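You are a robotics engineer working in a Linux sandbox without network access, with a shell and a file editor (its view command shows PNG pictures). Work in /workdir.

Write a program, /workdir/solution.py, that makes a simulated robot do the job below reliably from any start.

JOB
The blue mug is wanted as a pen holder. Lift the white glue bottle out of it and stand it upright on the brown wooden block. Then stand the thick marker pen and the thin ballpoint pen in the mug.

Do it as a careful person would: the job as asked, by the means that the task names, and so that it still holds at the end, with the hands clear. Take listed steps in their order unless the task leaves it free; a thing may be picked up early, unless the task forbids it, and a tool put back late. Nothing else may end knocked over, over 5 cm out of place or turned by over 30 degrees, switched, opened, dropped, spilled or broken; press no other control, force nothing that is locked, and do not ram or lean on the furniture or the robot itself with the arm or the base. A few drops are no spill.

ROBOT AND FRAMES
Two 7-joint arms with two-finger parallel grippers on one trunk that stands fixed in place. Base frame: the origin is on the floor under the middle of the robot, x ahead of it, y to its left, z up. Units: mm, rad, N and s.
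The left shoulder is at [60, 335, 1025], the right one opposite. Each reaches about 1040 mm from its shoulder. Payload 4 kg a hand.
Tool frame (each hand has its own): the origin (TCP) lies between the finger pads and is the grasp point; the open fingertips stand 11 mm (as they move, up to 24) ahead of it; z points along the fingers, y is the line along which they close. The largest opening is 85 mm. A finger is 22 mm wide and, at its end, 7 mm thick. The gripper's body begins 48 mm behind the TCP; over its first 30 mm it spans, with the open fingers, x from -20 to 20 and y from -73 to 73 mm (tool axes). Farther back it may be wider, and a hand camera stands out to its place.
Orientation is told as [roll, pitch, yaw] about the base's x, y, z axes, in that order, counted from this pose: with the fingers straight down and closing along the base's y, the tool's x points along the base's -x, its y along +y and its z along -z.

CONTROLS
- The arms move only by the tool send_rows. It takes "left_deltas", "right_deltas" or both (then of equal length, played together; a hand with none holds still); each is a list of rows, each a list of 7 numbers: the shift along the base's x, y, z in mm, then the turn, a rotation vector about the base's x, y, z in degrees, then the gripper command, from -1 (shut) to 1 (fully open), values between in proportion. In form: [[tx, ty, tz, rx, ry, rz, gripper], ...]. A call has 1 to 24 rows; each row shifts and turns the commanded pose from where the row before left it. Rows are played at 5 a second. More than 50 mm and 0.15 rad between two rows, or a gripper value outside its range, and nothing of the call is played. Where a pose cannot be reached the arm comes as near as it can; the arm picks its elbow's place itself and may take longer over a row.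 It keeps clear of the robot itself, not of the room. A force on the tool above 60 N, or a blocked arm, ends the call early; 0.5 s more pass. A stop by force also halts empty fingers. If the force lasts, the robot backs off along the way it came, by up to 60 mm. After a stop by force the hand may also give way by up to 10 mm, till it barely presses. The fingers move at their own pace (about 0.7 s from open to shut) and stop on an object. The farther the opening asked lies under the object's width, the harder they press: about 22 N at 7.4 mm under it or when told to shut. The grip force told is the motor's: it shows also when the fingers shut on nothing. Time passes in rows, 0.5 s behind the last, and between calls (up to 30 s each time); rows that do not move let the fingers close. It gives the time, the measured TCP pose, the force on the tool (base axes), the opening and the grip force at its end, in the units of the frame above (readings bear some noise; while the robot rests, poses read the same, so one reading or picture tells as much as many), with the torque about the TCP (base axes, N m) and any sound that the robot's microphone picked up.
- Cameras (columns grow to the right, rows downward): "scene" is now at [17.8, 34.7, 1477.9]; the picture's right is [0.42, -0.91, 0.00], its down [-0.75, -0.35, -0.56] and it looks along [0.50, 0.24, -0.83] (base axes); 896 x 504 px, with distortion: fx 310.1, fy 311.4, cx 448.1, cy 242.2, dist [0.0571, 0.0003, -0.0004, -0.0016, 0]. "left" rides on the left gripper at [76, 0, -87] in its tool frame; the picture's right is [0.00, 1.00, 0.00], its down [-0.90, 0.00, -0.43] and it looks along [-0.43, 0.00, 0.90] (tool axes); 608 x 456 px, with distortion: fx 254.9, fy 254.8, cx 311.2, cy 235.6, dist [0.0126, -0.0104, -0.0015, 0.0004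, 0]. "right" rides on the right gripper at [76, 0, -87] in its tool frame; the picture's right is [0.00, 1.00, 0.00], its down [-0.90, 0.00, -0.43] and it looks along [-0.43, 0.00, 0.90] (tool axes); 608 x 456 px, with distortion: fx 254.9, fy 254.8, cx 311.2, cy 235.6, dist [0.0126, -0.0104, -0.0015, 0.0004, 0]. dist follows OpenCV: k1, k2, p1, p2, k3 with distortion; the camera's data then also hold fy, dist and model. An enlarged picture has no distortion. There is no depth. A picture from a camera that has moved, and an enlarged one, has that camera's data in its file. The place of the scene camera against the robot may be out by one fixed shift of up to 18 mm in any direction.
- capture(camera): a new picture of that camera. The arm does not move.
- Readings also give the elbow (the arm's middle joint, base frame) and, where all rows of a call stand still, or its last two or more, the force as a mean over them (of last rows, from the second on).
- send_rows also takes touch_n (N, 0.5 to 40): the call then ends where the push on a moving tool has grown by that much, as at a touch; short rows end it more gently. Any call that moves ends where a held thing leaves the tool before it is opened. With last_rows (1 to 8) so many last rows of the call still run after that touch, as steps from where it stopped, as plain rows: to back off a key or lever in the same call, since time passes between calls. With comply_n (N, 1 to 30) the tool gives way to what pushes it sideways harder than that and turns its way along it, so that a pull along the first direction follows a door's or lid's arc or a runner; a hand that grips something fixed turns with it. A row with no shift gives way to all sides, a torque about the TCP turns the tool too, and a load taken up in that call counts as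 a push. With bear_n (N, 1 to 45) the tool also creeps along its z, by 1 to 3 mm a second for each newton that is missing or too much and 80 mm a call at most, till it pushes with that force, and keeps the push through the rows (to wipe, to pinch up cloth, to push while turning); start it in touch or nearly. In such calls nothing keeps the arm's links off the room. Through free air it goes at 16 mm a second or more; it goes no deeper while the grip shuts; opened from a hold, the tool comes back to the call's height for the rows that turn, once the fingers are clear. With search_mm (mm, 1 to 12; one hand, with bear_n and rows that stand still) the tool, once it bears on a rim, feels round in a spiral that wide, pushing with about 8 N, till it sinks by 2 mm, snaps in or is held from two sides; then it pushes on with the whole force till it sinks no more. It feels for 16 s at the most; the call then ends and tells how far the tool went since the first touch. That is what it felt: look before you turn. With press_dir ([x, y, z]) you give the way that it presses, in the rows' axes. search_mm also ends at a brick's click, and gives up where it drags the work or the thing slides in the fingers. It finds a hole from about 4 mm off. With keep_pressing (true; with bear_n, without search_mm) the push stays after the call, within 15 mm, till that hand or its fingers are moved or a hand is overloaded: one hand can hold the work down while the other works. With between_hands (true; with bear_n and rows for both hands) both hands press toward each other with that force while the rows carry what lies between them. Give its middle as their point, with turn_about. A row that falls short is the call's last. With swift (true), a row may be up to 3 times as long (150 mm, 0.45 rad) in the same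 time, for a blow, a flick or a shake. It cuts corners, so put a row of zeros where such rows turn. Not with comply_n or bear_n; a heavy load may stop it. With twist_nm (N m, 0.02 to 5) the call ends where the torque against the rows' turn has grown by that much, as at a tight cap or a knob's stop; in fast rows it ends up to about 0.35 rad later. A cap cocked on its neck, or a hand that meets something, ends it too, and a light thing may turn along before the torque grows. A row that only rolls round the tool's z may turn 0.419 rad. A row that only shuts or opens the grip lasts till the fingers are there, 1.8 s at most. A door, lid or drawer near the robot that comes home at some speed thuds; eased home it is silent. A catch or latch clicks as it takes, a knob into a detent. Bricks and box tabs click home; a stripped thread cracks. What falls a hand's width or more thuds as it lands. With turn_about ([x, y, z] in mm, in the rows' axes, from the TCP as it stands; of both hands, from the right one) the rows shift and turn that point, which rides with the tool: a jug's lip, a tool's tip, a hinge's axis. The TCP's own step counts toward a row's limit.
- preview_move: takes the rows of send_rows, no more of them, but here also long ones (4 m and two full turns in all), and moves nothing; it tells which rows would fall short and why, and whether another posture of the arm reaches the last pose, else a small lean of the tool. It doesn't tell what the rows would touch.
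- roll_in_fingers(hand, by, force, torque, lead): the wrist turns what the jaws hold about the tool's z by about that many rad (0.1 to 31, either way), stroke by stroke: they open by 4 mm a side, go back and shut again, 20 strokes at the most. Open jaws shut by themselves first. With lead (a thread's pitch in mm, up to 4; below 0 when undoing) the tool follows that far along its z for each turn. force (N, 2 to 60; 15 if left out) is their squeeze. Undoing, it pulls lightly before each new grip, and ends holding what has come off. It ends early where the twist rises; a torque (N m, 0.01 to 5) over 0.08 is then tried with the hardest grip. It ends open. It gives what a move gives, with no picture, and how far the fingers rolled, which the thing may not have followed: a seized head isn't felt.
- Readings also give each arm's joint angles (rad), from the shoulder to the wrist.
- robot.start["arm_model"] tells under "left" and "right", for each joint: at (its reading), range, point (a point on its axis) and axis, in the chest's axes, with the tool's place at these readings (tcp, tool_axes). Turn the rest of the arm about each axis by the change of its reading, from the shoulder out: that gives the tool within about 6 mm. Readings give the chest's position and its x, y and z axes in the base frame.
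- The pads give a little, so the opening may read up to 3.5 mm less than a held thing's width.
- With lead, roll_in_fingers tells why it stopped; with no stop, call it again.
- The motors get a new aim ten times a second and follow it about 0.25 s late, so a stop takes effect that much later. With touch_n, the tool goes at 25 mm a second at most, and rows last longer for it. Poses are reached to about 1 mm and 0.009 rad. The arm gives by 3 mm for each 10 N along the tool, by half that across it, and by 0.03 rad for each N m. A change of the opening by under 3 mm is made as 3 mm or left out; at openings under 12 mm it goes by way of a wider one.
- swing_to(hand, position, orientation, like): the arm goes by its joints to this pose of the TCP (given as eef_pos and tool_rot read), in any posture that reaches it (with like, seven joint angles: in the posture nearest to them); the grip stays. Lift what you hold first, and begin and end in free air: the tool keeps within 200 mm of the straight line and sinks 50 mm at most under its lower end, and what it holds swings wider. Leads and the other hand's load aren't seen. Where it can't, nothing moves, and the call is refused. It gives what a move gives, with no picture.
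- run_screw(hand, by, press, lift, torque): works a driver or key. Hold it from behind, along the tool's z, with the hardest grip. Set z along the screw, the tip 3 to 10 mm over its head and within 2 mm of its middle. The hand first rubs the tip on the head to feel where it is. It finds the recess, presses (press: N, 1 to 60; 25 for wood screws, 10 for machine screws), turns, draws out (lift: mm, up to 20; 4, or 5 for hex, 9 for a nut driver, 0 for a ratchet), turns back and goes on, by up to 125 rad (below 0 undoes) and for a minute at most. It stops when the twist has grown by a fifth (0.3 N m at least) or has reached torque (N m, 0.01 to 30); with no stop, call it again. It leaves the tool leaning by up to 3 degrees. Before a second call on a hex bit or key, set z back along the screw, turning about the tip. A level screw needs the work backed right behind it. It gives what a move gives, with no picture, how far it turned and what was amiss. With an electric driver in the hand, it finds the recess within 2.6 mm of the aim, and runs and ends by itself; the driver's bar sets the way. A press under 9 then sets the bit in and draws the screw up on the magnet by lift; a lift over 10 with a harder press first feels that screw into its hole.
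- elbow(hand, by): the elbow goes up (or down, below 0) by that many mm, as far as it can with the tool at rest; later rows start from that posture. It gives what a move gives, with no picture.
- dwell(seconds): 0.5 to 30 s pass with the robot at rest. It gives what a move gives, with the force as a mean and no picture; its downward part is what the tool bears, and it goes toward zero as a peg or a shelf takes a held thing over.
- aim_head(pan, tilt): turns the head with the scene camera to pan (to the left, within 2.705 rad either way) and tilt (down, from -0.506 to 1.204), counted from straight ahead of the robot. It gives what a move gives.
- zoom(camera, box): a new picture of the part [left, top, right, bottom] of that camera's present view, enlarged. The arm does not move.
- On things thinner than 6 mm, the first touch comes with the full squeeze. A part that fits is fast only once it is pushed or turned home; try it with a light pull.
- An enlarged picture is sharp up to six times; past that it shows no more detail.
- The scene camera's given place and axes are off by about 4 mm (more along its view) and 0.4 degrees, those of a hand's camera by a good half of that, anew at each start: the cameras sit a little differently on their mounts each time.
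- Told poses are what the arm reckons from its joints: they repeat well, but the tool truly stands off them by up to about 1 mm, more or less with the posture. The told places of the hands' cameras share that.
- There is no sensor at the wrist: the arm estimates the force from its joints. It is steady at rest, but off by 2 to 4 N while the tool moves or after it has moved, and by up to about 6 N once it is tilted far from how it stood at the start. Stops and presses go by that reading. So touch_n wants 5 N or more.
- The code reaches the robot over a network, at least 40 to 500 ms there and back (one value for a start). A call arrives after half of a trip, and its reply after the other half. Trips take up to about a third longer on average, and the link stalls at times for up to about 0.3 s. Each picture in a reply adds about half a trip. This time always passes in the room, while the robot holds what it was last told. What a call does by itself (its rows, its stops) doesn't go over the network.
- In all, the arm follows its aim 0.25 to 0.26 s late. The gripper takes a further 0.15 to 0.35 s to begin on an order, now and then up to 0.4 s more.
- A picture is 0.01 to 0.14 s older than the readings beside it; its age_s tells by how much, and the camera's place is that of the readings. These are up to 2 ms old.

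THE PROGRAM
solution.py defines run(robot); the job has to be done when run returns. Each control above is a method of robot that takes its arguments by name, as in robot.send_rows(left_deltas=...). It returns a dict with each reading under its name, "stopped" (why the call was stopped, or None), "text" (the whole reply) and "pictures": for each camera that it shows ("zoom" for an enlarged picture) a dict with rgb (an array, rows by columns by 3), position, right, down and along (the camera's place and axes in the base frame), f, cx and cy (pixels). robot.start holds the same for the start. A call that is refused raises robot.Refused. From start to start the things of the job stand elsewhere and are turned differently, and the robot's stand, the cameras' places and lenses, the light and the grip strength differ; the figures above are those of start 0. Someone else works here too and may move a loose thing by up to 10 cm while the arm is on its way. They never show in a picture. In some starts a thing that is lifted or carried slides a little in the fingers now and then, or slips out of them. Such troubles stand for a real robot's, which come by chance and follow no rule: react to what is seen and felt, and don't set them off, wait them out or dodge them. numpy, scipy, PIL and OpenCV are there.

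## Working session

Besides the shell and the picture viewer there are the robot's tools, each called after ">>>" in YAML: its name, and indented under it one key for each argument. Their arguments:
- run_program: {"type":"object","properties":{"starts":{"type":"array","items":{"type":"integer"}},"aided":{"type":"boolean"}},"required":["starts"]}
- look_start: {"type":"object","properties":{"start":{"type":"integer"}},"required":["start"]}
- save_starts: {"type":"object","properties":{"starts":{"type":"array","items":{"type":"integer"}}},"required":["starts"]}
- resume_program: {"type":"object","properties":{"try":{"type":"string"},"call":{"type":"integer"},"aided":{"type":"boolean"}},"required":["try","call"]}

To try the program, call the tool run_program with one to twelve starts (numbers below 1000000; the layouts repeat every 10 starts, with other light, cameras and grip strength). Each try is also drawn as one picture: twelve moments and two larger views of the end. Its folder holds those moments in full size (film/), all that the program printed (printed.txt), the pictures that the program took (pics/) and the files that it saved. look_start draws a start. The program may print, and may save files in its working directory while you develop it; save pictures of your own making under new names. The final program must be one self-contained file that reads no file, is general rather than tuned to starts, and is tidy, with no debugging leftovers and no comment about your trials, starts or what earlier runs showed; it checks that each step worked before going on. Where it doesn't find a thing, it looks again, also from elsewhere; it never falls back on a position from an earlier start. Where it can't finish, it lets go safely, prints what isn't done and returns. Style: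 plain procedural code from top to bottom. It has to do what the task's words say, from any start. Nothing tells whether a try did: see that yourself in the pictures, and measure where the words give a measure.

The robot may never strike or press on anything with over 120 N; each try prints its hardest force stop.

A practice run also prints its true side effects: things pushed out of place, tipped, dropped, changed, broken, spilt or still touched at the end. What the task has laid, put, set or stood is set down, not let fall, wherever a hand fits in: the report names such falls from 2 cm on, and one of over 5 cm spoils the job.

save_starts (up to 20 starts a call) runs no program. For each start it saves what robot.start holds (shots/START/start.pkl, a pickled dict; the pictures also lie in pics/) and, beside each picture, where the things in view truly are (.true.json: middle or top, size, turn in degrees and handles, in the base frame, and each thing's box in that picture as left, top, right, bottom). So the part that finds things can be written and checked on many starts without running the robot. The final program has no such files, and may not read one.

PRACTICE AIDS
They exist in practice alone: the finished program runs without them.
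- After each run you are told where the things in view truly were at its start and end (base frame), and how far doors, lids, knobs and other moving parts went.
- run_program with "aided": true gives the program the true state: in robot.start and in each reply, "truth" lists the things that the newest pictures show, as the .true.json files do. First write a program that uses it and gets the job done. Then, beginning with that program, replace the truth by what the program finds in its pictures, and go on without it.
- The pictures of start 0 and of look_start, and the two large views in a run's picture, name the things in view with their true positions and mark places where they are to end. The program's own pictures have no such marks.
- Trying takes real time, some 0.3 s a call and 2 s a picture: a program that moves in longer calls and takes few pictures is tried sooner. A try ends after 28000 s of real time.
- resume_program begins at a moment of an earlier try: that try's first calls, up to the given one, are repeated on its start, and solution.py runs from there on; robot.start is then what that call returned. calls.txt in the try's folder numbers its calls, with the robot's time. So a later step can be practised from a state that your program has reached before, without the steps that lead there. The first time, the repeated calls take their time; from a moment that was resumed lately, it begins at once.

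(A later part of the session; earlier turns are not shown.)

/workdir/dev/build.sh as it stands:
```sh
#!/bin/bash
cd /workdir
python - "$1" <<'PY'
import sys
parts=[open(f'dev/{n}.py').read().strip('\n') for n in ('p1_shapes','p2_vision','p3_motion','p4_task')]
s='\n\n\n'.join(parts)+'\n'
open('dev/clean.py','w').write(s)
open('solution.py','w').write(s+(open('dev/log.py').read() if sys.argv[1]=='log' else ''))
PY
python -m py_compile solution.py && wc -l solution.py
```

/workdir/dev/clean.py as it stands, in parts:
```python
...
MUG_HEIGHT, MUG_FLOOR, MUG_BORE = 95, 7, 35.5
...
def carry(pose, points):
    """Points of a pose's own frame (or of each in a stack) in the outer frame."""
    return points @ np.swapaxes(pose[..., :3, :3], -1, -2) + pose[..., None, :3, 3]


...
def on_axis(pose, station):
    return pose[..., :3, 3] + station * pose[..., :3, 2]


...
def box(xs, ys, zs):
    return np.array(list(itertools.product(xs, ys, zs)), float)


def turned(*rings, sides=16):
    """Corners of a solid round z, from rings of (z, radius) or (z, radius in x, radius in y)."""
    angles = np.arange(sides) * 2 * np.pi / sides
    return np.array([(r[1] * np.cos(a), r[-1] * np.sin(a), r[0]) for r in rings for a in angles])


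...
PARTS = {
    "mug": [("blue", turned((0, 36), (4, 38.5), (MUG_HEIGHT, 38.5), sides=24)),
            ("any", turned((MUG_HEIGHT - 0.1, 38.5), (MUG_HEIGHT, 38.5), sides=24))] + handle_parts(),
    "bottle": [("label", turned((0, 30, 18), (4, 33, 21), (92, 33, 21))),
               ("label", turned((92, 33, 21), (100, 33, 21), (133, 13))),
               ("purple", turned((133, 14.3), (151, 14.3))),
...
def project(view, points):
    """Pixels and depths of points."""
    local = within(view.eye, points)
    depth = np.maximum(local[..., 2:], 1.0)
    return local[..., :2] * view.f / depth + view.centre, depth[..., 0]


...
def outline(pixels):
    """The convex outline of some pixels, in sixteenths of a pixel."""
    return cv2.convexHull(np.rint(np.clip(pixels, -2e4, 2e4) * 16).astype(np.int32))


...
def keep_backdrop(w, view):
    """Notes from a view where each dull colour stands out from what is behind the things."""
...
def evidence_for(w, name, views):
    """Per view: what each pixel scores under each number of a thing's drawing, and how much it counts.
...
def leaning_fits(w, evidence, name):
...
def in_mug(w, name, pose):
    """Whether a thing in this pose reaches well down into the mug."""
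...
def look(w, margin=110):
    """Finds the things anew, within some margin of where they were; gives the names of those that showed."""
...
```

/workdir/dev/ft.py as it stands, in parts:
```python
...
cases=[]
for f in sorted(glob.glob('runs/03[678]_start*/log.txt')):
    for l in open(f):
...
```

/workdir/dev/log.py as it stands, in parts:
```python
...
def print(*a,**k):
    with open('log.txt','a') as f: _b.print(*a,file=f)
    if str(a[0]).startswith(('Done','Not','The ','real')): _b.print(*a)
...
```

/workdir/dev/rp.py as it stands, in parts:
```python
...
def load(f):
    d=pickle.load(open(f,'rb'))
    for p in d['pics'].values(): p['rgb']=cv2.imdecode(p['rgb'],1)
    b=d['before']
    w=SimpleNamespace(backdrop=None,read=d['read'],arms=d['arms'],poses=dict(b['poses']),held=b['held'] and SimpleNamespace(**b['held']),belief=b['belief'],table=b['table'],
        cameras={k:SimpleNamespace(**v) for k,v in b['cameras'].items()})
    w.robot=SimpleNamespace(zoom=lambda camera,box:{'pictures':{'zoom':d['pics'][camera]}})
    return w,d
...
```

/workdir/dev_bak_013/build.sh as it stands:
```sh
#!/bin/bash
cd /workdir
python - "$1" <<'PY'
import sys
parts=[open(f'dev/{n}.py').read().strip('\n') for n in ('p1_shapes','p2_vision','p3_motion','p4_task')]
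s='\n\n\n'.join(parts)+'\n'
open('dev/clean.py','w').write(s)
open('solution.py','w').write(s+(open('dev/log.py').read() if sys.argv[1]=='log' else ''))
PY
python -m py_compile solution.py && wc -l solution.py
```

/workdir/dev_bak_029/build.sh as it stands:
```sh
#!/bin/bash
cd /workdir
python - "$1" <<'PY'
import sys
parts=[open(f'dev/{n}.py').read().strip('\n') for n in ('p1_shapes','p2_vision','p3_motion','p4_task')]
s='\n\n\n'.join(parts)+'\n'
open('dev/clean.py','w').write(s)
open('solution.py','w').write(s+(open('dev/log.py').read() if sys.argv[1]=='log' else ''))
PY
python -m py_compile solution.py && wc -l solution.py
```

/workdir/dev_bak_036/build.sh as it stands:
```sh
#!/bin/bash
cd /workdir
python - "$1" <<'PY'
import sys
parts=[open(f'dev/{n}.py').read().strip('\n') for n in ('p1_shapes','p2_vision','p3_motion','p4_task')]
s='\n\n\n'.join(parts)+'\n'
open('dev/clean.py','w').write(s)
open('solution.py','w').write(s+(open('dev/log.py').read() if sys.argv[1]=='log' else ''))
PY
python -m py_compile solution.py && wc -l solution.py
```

View /workdir/runs/042_start215/look22.jpg

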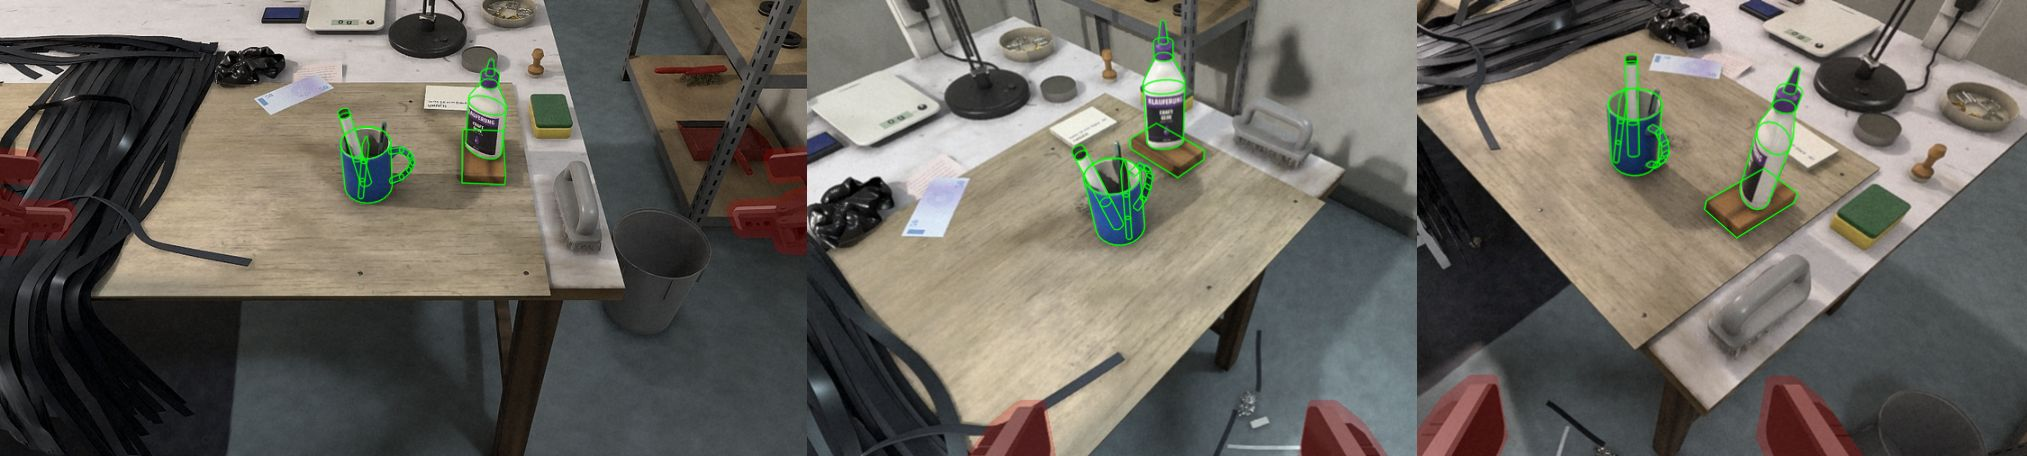

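```bash
cd /workdir && cat dev/pt11.py | head -40; cat dev/fh.py | head -50
```

```text
exec(open('dev/rp.py').read())
def state(run,n):
    w,d=load(f'runs/{run}/look{n:02d}.pkl'); w.missed=[]; look(w); map_clutter(w,w.views); return w
if __name__=='__main__':
    w=state('039_start165',15); name='ballpoint'
    for x in range(660,900,30): print(x,[int(off_clutter(w,np.array([x,y,0.]))) for y in range(-320,-140,15)])
    plans=[p for h in HANDS for p in grip_choices(w,name,h)]
    for plan in plans:
        path = shaft(w, plan.hand, plan.goal, (20, 45, 70, 100, 130, 165, 200)); P=np.vstack([plan.goal, path])[None]
        plan.risk = hand_cost(w, plan.hand, P, plan.opening)[0]+swing_cost(w,name,plan); plan.st=strain(w,plan.hand,P).max()
        pts,rooms,_=hand_skin(plan.opening); pts=carry(tool_frames(P),pts)
        plan.cl=(np.maximum(off_clutter(w, pts), pts[..., 2] - w.table - CLUTTER_HEIGHT) - rooms).min()
    for p in sorted(plans,key=lambda p:p.cost+p.risk)[:24]:
        if p.key[-1]==20: print(p.key,f'cost{p.cost:.1f} risk{p.risk:.1f} strain{p.st:.1f} clutter{p.cl:.0f}',[f'{pl[0].cost:.1f}' if pl else None for t in ('mug',None) for pl in [placings(w,as_held(w,name,p,tool_frames(p.goal)),t,None)]])
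exec(open('dev/rp.py').read())
def run_to(run,n):
    w0,d=load(f'runs/{run}/look01.pkl'); w0.missed=[]; seen=look(w0); keep_backdrop(w0,w0.views[0])
    w,d=load(f'runs/{run}/look{n:02d}.pkl'); w.missed=[]; w.backdrop=w0.backdrop
    return w,d
_fh=find_held
def find_held(w,views):
    name, tool = w.held.name, tool_frame(w, w.held.hand)
    ev = evidence_for(w, name, views); pads, axes = on_axis(tool, 15), tool[:3, :3].T; pose=w.poses[name]
    fits=[judge(ev,name,pose),refine_along(ev, name, pose, pads, axes, axes[1]),refine_along(ev, name, best_turn(ev, name, pose, pads, axes[1]), pads, axes, axes[1])]
    for f in fits:
        g=np.linalg.inv(tool)@f.pose
        print(f'm{f.match:.2f} s{f.shown:.2f} merit{f.merit:.3f}',g[:3,3],on_axis(g,LENGTH[name]),[f'{e[0].camera} m{j.match:.2f} s{j.shown:.2f}' for e in ev for j in [judge([e],name,f.pose)]])
    ims=[]
    for v in views:
        im=D['pics'][v.camera]['rgb'][...,::-1].copy(); px=project(v,carry(pose,thing_skin(name)))[0]; c=px.mean(0); r=max(np.ptp(px,axis=0).max()*0.8,30)
        M=np.array([[200/r,0,200-c[0]*200/r],[0,200/r,200-c[1]*200/r]]); im=cv2.warpAffine(im,M,(400,400),flags=cv2.INTER_CUBIC)
        col=cv2.warpAffine(np.uint8(np.dstack([v.colours['teal'],v.colours['black'],~v.free*2.-1])*127+127),M,(400,400))
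        for _,cs in PARTS[name]:
            o=outline(project(v,carry(pose,cs))[0]@M[:,:2].T+M[:,2]); cv2.polylines(col,[o],True,(255,255,255),1,shift=4); cv2.polylines(im,[o],True,(0,255,0),1,shift=4)
        ims.append(np.vstack([im,col]))
    cv2.imwrite('my/fh.png',np.hstack(ims))
    _fh(w,views)
w,D=run_to(sys.argv[1],int(sys.argv[2])); look(w)
```

```bash
cd /workdir && python dev/fh.py 042_start215 19 && cat > dev/fm.py <<'E'
exec(open('dev/rp.py').read())
def run_to(run,n):
    w0,d=load(f'runs/{run}/look01.pkl'); w0.missed=[]; seen=look(w0); keep_backdrop(w0,w0.views[0])
    w,d=load(f'runs/{run}/look{n:02d}.pkl'); w.missed=[]; w.backdrop=w0.backdrop
    return w,d
if __name__=='__main__':
    w,D=run_to(sys.argv[1],int(sys.argv[2])); print(look(w)); name='ballpoint'
    ev=evidence_for(w,name,w.views)
    for f in leaning_fits(w,ev,name): print(f'm{f.match:.2f} s{f.shown:.2f} merit{f.merit:.3f}',on_axis(f.pose,59))
    ims=[]; pose=w.poses[name]
    for v in w.views:
        im=D['pics'][v.camera]['rgb'][...,::-1].copy(); px=project(v,w.poses['mug'][:3,3]+box((-40,40),(-40,40),(60,140)))[0]; c=px.mean(0); r=np.ptp(px,axis=0).max()*0.55
        M=np.array([[200/r,0,200-c[0]*200/r],[0,200/r,200-c[1]*200/r]]); im=cv2.warpAffine(im,M,(400,400),flags=cv2.INTER_CUBIC)
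        col=cv2.warpAffine(np.uint8(np.dstack([v.colours['teal'],v.colours['black'],~v.free*2.-1])*127+127),M,(400,400))
        for _,cs in PARTS[name]:
            o=outline(project(v,carry(pose,cs))[0]@M[:,:2].T+M[:,2]); cv2.polylines(col,[o],True,(255,255,255),1,shift=4); cv2.polylines(im,[o],True,(0,255,0),1,shift=4)
        ims.append(np.vstack([im,col]))
    cv2.imwrite('my/fm.png',np.hstack(ims))
E
python dev/fm.py 042_start215 21
```

```text
m0.08 s0.88 merit-0.197 [15.4 -0.  16.1] [-80.2  -0.   85.3] ['scene m0.30 s0.00', 'left m0.24 s0.78', 'right m0.04 s0.70']
m0.21 s0.83 merit-0.072 [17.4  1.  14.7] [-76.4   1.   86.3] ['scene m0.30 s0.00', 'left m0.32 s0.76', 'right m0.19 s0.66']
m0.69 s0.22 merit0.086 [-11.1  -0.   17.9] [ 63.3  -0.  -73.7] ['scene m0.30 s0.00', 'left m0.69 s0.22', 'right m0.30 s0.00']
{'marker', 'block', 'bottle', 'mug'}
m0.47 s0.51 merit0.088 [821.7  64.8 824.2]
m0.58 s0.56 merit0.155 [796.8  62.8 831.4]
m0.21 s0.72 merit-0.068 [823.9  45.9 830.8]
m0.33 s1.09 merit0.031 [820.4  47.7 829. ]
m0.33 s1.21 merit0.032 [828.5  42.4 831.3]
m0.34 s1.18 merit0.042 [823.9  46.3 830. ]
```

View /workdir/my/fm.png

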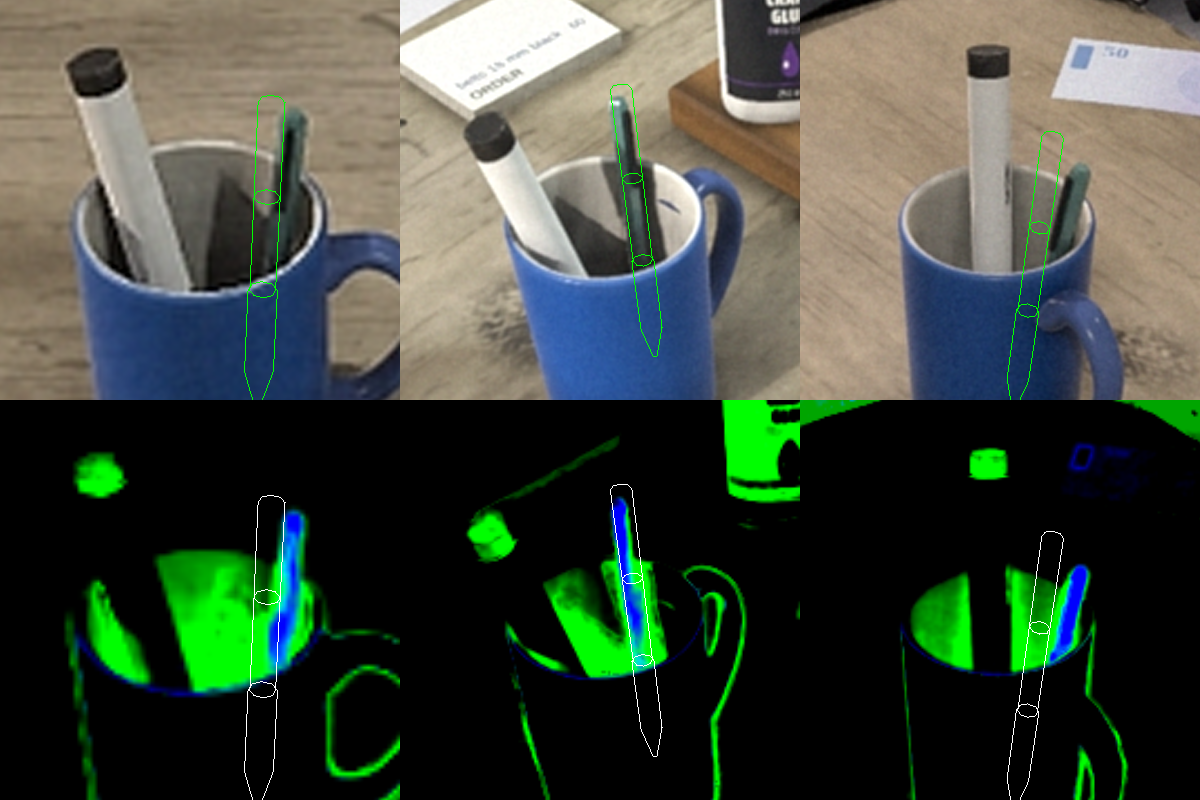

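View /workdir/my/fh.png

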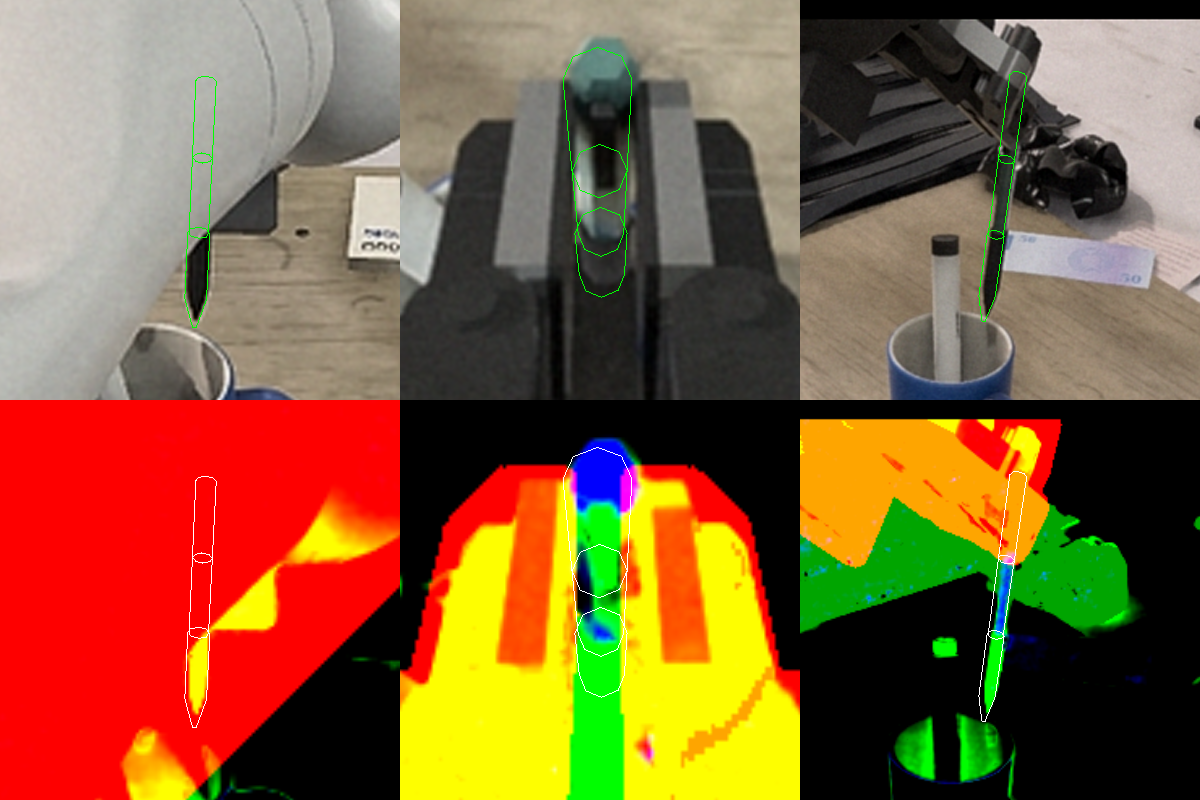

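```bash
cd /workdir && ls runs/042_start215 | tr '\n' ' '; ls runs | tr '\n' ' '; cat dev/rp.py; df -h /workdir | tail -1
```

```text
calls.txt film film.png log.txt look00.pkl look01.jpg look01.pkl look02.jpg look02.pkl look03.jpg look03.pkl look04.jpg look04.pkl look05.jpg look05.pkl look06.jpg look06.pkl look07.jpg look07.pkl look08.jpg look08.pkl look09.jpg look09.pkl look10.jpg look10.pkl look11.jpg look11.pkl look12.jpg look12.pkl look13.jpg look13.pkl look14.jpg look14.pkl look15.jpg look15.pkl look16.jpg look16.pkl look17.jpg look17.pkl look18.jpg look18.pkl look19.jpg look19.pkl look20.jpg look20.pkl look21.jpg look21.pkl look22.jpg look22.pkl pics printed.txt solution.py 002_start0 003_start0 004_start0 005_start0 006_start0 007_start0 008_start0 009_start22 010_start20 010_start21 010_start23 010_start24 010_start25 010_start26 010_start27 010_start28 010_start29 010_start30 010_start31 010_start33 011_start40 012_start40 012_start41 012_start43 013_start50 013_start53 013_start55 013_start59 014_start61 014_start62 014_start64 014_start66 015_start67 015_start68 015_start72 015_start76 016_start72 017_start72 018_start72 019_start72 020_start40 020_start66 020_start67 020_start72 021_start72 022_start72 023_start81 023_start83 023_start84 023_start85 024_start72 025_start86 025_start87 025_start89 026_start90 026_start91 026_start92 026_start93 026_start94 026_start95 027_start101 027_start102 027_start103 027_start104 027_start105 027_start106 027_start107 027_start108 027_start109 027_start110 028_start108 029_start120 029_start121 029_start122 029_start123 029_start124 029_start125 029_start126 029_start127 029_start128 029_start129 029_start130 029_start131 036_start131 036_start132 036_start133 036_start134 036_start135 036_start136 036_start137 036_start311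 036_start345 036_start353 036_start381 036_start386 037_start131 037_start140 037_start141 037_start142 037_start143 037_start144 037_start145 037_start146 037_start147 037_start148 037_start151 037_start381 038_start149 038_start150 038_start152 038_start153 038_start154 038_start155 038_start156 038_start157 038_start158 038_start159 038_start161 038_start162 039_start154 039_start160 039_start163 039_start164 039_start165 039_start166 039_start167 039_start168 039_start169 039_start171 039_start172 039_start175 040_start140 040_start141 040_start142 040_start148 040_start149 040_start165 041_start180 041_start181 041_start182 041_start183 041_start184 041_start185 041_start186 041_start187 041_start188 041_start189 041_start195 041_start196 042_start200 042_start201 042_start202 042_start205 042_start208 042_start209 042_start210 042_start211 042_start212 042_start215 042_start218 042_start219 import pickle,glob,time,sys,json,copy
exec(open('dev/clean.py').read())
np.set_printoptions(precision=1,suppress=True,linewidth=220)
NM={'mug':'mug','bottle':'glue bottle','block':'burnishing block','marker':'marker pen','ballpoint':'ballpoint pen'}
def load(f):
    d=pickle.load(open(f,'rb'))
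    for p in d['pics'].values(): p['rgb']=cv2.imdecode(p['rgb'],1)
    b=d['before']
    w=SimpleNamespace(backdrop=None,read=d['read'],arms=d['arms'],poses=dict(b['poses']),held=b['held'] and SimpleNamespace(**b['held']),belief=b['belief'],table=b['table'],
        cameras={k:SimpleNamespace(**v) for k,v in b['cameras'].items()})
    w.robot=SimpleNamespace(zoom=lambda camera,box:{'pictures':{'zoom':d['pics'][camera]}})
    return w,d
def true_pose(w,n,t):
    tb,w.table=w.table,765.; c=np.array(t['centre'][:2]); a=np.radians(t['yaw'])
    if n=='mug': c=c-18*np.array([np.cos(a),np.sin(a)])
    p=resting_pose(w,n,n in PENS,[*c,a*60]); w.table=tb
    if n in PENS: p[:2,3]+=c-on_axis(p,LENGTH[n]/2)[:2]
    return p
def overlay(w,d,view):
    im=d['pics'][view.camera]['rgb'][...,::-1].copy(); im[~view.free]=im[~view.free]//4*3+np.uint8([0,0,50])
    for n,p in w.poses.items():
        for _,c in PARTS[n]:
            px,dd=project(view,carry(p,c))
            if dd.min()>15: cv2.polylines(im,[outline(px)],True,(0,255,0),1,cv2.LINE_AA,shift=4)
    return cv2.resize(im,(int(im.shape[1]*456/im.shape[0]),456))
def report(w,d,seen):
    s=''
    for n in PARTS:
        if n not in w.poses: s+=f' | {n[:3]} NONE'; continue
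        p=w.poses[n]; fit=judge(evidence_for(w,n,w.views),n,p); c=on_axis(p,LENGTH[n]/2) if n in LENGTH else p[:3,3]
        s+=f" | {n[:3]}{'' if n in seen else ' held' if w.held and w.held.name==n else ' UNSEEN'} m{fit.match:.2f} s{fit.shown:.1f}"
        t=d['truth'].get(NM[n])
        if t:
            if n=='mug': c=carry(p,np.array([[18.,0,47]]))[0]
            if n=='block': c=c+11*UP
            s+=f" d{(c-t['centre']).round().astype(int).tolist()}".replace(', ',',')
    return f'tb{w.table:.1f}'+s
/dev/vda        252G   14G   68G  17% /
```

```bash
cd /workdir && cp -r dev dev_bak_042 && cat > dev/lt.py <<'E'
# leaning-fit test: true and false positives of the ballpoint in the mug
exec(open('dev/rp.py').read().replace("dev/clean.py",__import__('sys').argv[1]))
import re
def run_to(run,n):
    w0,d=load(f'{run}/look01.pkl'); w0.missed=[]; seen=look(w0); keep_backdrop(w0,w0.views[0])
    def get(n):
        w,d=load(f'{run}/look{n:02d}.pkl'); w.missed=[]; w.backdrop=w0.backdrop
        return w,d
    return get
for run in sorted(glob.glob('runs/04[12]_*')+glob.glob('runs/039_*')):
    L=open(run+'/log.txt').read().split('\n'); posts=[]
    for i,l in enumerate(L):
        if l.startswith('LOOK') and 'SWING' in L[i-1]: posts.append(int(l.split()[0][4:]))
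    get=run_to(run,1); out=run[5:]; done=set()
    for n in posts:
        w,d=get(n)
        if w.held or 'marker' not in d['after']: continue
        m_in=in_mug(w,'marker',d['after']['marker']); b_in='ballpoint' in d['after'] and in_mug(w,'ballpoint',d['after']['ballpoint'])
        if 'bottle' not in d['after'] or in_mug(w,'bottle',d['after']['bottle']) or (m_in,b_in) in done: continue
        done.add((m_in,b_in)); seen=look(w)
        for name,inside in (('marker',m_in),('ballpoint',b_in)):
            if name=='ballpoint' and not m_in or name=='marker' and b_in: continue
            ev=evidence_for(w,name,w.views); f=max(leaning_fits(w,ev,name),key=lambda f:f.merit)
            out+=f" | {name[0]}{'+' if inside else '-'} {f.merit:.2f}"
            if inside and name=='ballpoint': out+=f" m{f.match:.2f} s{f.shown:.1f} {'up' if f.pose[2,2]>0 else 'dn'} {on_axis(f.pose,59).round().astype(int).tolist()} {'' if name in seen else 'UNSEEN'}"
    print(out,flush=True)
E
cp dev/clean.py my/old.py
python - <<'E'
import sys; sys.path.insert(0,'dev'); from ed import sub
sub(1,'''            ("any", turned((MUG_HEIGHT - 0.1''','''            ("shade", turned((MUG_HEIGHT - 0.1''')
sub(1,'''"label": 0.35, "any": 0}                   #''','''"label": 0.35, "shade": 0}                 #''')
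sub(2,'''"purple": purple, "any": np.zeros_like(wood),
''','''"purple": purple,
''')
sub(2,'''        "teal or black": np.maximum(teal, black),
''','''        "teal or black": np.maximum(teal, black),
        "shade": np.minimum(black, -teal),
''')
E
bash dev/build.sh log; export OMP_NUM_THREADS=1; (python dev/lt.py my/old.py > my/lt_old.txt 2>&1 &) ; timeout 560 python dev/lt.py dev/clean.py > my/lt_new.txt 2>&1; sleep 5; paste -d'\n' my/lt_old.txt my/lt_new.txt | cut -c1-120
```

```text
1373 solution.py
039_start154 | m- -0.01 | m+ 0.68 | b- 0.00 | b+ 0.33 m0.71 s0.8 dn [738, 19, 828] 
039_start154 | m- -0.01 | m+ 0.68 | b- 0.00 | b+ 0.33 m0.91 s0.5 dn [736, 18, 828] 
039_start160 | m- -0.00 | m+ 0.45 | b- 0.00 | b+ 0.06 m0.40 s0.6 up [769, 128, 824] 
039_start160 | m- -0.00 | m+ 0.59 | b- 0.00 | b+ 0.10 m0.56 s0.4 dn [774, 122, 822] 
039_start163 | m- -0.04 | m+ 0.73 | b- 0.00 | b+ 0.29 m0.61 s0.9 dn [707, 97, 831] 
039_start163 | m- -0.04 | m+ 0.56 | b- 0.00 | b+ 0.30 m0.78 s0.6 dn [706, 97, 831] 
039_start164 | m- -0.03 | m+ 0.70 | b- 0.00 | b+ 0.24 m0.60 s0.8 dn [733, 20, 827] 
039_start164 | m- -0.03 | m+ 0.70 | b- 0.00 | b+ 0.30 m0.85 s0.5 dn [730, 16, 824] 
039_start165 | m- -0.05 | m+ 0.59 | b- 0.00
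039_start165 | m- -0.05 | m+ 0.57 | b- 0.00
039_start166 | m- -0.06 | m+ 0.47 | b- 0.00 | b+ 0.41 m0.70 s1.0 up [786, 5, 830] 
039_start166 | m- -0.06 | m+ 0.47 | b- 0.00 | b+ 0.16 m0.90 s0.3 up [783, 6, 830] UNSEEN
039_start167 | m- -0.01 | m+ 0.46 | b- 0.00 | b+ 0.21 m0.52 s0.9 dn [789, 19, 830] 
039_start167 | m- -0.01 | m+ 0.27 | b- 0.00 | b+ 0.28 m0.73 s0.6 dn [787, 20, 827] 
039_start168 | m- -0.01 | m+ 0.69 | b- 0.00 | b+ 0.48 m0.75 s1.1 dn [835, 138, 830] 
039_start168 | m- -0.01 | m+ 0.72 | b- 0.00 | b+ 0.47 m0.89 s0.8 dn [832, 138, 829] 
039_start169 | m- 0.00 | m+ 0.68 | b- 0.00 | b+ 0.30 m0.69 s0.8 dn [765, 80, 824] 
039_start169 | m- 0.00 | m+ 0.68 | b- 0.00 | b+ 0.27 m0.82 s0.5 dn [766, 81, 824] 
039_start171 | m- -0.03 | m+ 0.54 | b- 0.00 | b+ 0.31 m0.64 s0.9 dn [823, 124, 824] 
039_start171 | m- -0.03 | m+ 0.34 | b- 0.00 | b+ 0.39 m0.81 s0.8 dn [823, 125, 823] 
039_start172 | m- -0.04 | m+ 0.37 | b- 0.00 | b+ 0.40 m0.75 s0.9 dn [835, 63, 828] 
039_start172 | m- -0.04 | m+ 0.21 | b- 0.00 | b+ 0.41 m0.93 s0.7 dn [835, 62, 828] 
039_start175 | m- -0.04 | m+ 0.69 | b- 0.00 | b+ 0.22 m0.62 s0.7 dn [803, 89, 830] 
039_start175 | m- -0.04 | m+ 0.54 | b- 0.00 | b+ 0.23 m0.71 s0.6 dn [807, 92, 831] 
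041_start180 | m- -0.01 | m+ 0.55 | b- 0.00 | b+ 0.33 m0.61 s1.1 dn [777, 114, 826] 
041_start180 | m- -0.01 | m+ 0.42 | b- 0.00 | b+ 0.45 m0.89 s0.8 dn [775, 114, 826] 
041_start181 | m- -0.03 | m+ 0.55 | b- 0.00 | b+ 0.36 m0.67 s1.0 dn [838, 109, 830] 
041_start181 | m- -0.03 | m+ 0.28 | b- 0.00 | b+ 0.38 m0.90 s0.6 dn [838, 108, 830] 
041_start182 | m- -0.03 | m+ -0.08 | b- 0.00 | b+ 0.01 m0.32 s0.4 up [798, 63, 830] UNSEEN
041_start182 | m- -0.03 | m+ -0.03 | b- 0.00 | b+ 0.07 m0.72 s0.2 dn [838, 72, 826] UNSEEN
041_start183 | m- -0.03 | m+ 0.59 | b- 0.00 | b+ 0.28 m0.64 s0.8 dn [723, 76, 823] 
041_start183 | m- -0.03 | m+ 0.45 | b- 0.00 | b+ 0.28 m0.77 s0.6 dn [723, 77, 822] 
041_start184 | m- -0.02 | m+ 0.67 | b- 0.00 | b+ 0.34 m0.52 s1.6 dn [738, 7, 831] 
041_start184 | m- -0.02 | m+ 0.64 | b- 0.00 | b+ 0.38 m0.71 s0.9 dn [739, 7, 831] 
041_start185 | m- -0.05 | m+ 0.60 | b- 0.00 | b+ 0.23 m0.60 s0.8 dn [828, 64, 824] 
041_start185 | m- -0.05 | m+ 0.56 | b- 0.00 | b+ 0.23 m0.77 s0.5 dn [831, 63, 824] 
041_start186 | m- -0.08 | m+ 0.48 | b- 0.00 | b+ 0.44 m0.71 s1.1 dn [774, 22, 823] 
041_start186 | m- -0.08 | m+ 0.48 | b- 0.00 | b+ 0.52 m0.88 s0.9 dn [774, 22, 823] 
041_start187 | m- -0.01 | m+ 0.52 | b- 0.00 | b+ 0.46 m0.75 s1.0 dn [787, 30, 828] 
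041_start187 | m- -0.01 | m+ 0.38 | b- 0.00 | b+ 0.47 m0.88 s0.8 dn [785, 31, 827] 
041_start188 | m- -0.02 | m+ 0.67 | b- 0.00 | b+ 0.46 m0.81 s0.9 dn [825, 109, 827] 
041_start188 | m- -0.02 | m+ 0.69 | b- 0.00 | b+ 0.50 m0.93 s0.8 dn [824, 109, 826] 
041_start189 | m- -0.01 | m+ 0.62 | b- 0.00 | b+ 0.28 m0.57 s1.0 dn [771, 65, 822] 
041_start189 | m- -0.01 | m+ 0.70 | b- 0.00 | b+ 0.36 m0.78 s0.7 dn [772, 67, 823] 
041_start195 | m- -0.05 | m+ 0.70 | b- 0.00 | b+ 0.38 m0.69 s1.0 dn [825, 92, 830] 
041_start195 | m- -0.05 | m+ 0.67 | b- 0.00 | b+ 0.36 m0.82 s0.7 dn [827, 93, 831] 
041_start196 | m- -0.08 | m+ 0.50 | b- 0.00 | b+ 0.39 m0.70 s1.0 dn [780, 6, 831] 
041_start196 | m- -0.08 | m+ 0.49 | b- 0.00 | b+ 0.45 m0.84 s0.8 dn [771, 13, 825] 
042_start200 | m- -0.00 | m+ 0.65 | b- 0.00 | b+ 0.30 m0.66 s0.8 up [780, 135, 828] 
042_start200 | m- -0.00 | m+ 0.70 | b- 0.00 | b+ 0.17 m0.95 s0.3 up [783, 135, 830] 
042_start201 | m- -0.02 | m+ 0.59 | b- 0.00 | b+ 0.42 m0.71 s1.0 dn [822, 111, 827] 
042_start201 | m- -0.02 | m+ 0.44 | b- 0.00 | b+ 0.48 m0.91 s0.8 dn [821, 111, 827] 
042_start202 | m- -0.04 | m+ 0.37 | b- 0.00 | b+ 0.19 m0.69 s0.5 dn [830, 76, 830] 
042_start202 | m- -0.04 | m+ 0.26 | b- 0.00 | b+ 0.19 m0.88 s0.3 dn [827, 68, 824] 
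042_start205 | m- -0.05 | m+ 0.66 | b- 0.00 | b+ 0.26 m0.66 s0.7 dn [825, 64, 824] 
042_start205 | m- -0.05 | m+ 0.67 | b- 0.00 | b+ 0.23 m0.78 s0.5 dn [825, 64, 824] 
042_start208 | m- -0.01 | m+ 0.70 | b- 0.00 | b+ 0.25 m0.63 s0.8 dn [823, 124, 824] 
042_start208 | m- -0.01 | m+ 0.72 | b- 0.00 | b+ 0.24 m0.76 s0.5 dn [824, 125, 823] 
042_start209 | m- -0.01 | m+ 0.72 | b- 0.00 | b+ 0.40 m0.68 s1.0 dn [776, 51, 828] 
042_start209 | m- -0.01 | m+ 0.71 | b- 0.00 | b+ 0.42 m0.86 s0.8 dn [775, 50, 828] 
042_start210 | m- -0.00 | m+ 0.69 | b- 0.00 | b+ 0.24 m0.55 s0.9 dn [773, 113, 822] 
042_start210 | m- -0.00 | m+ 0.70 | b- 0.00 | b+ 0.34 m0.80 s0.7 dn [772, 114, 823] 
042_start211 | m- -0.03 | m+ 0.49 | b- 0.00 | b+ 0.30 m0.65 s0.9 dn [827, 103, 827] 
042_start211 | m- -0.03 | m+ 0.37 | b- 0.00 | b+ 0.35 m0.87 s0.6 dn [826, 103, 827] 
042_start212 | m- -0.05 | m+ 0.43 | b- 0.00 | b+ 0.32 m0.66 s0.9 dn [831, 60, 827] 
042_start212 | m- -0.05 | m+ 0.16 | b- 0.00 | b+ 0.28 m0.72 s0.7 dn [835, 58, 831] 
042_start215 | m- -0.05 | m+ 0.61 | b- 0.00 | b+ 0.15 m0.58 s0.6 up [797, 63, 831] UNSEEN
042_start215 | m- -0.05 | m+ 0.60 | b- 0.00 | b+ 0.22 m0.70 s0.6 dn [824, 48, 830] 
042_start218 | m- -0.01 | m+ 0.63 | b- 0.00 | b+ 0.35 m0.67 s0.9 dn [835, 129, 829] 
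042_start218 | m- -0.01 | m+ 0.69 | b- 0.00 | b+ 0.35 m0.78 s0.7 dn [836, 129, 829] 

042_start219 | m- -0.00 | m+ -0.05 | b- -0.00 | b+ 0.30 m0.92 s0.5 dn [770, 58, 827] 
```

```bash
cd /workdir && tail -1 my/lt_old.txt; cp dev_bak_042/p?_*.py dev/ && bash dev/build.sh log && cmp solution.py runs/042_start215/solution.py && echo same && grep -h "^LOOK" runs/04[12]_*/log.txt | grep -c UNSEEN; for r in runs/04[12]_*; do awk -v r=$r '/^LOOK/{n++} END{printf "%s:%d ", substr(r,15), n}' $r/log.txt; done
```

```text
042_start219 | m- -0.00 | m+ 0.35 | b- -0.00 | b+ 0.28 m0.67 s0.8 dn [770, 57, 828] 
1372 solution.py
same
47
180:34 181:36 182:24 183:24 184:19 185:19 186:22 187:20 188:19 189:29 195:20 196:19 200:32 201:22 202:23 205:21 208:21 209:35 210:21 211:19 212:22 215:22 218:22 219:19 
```

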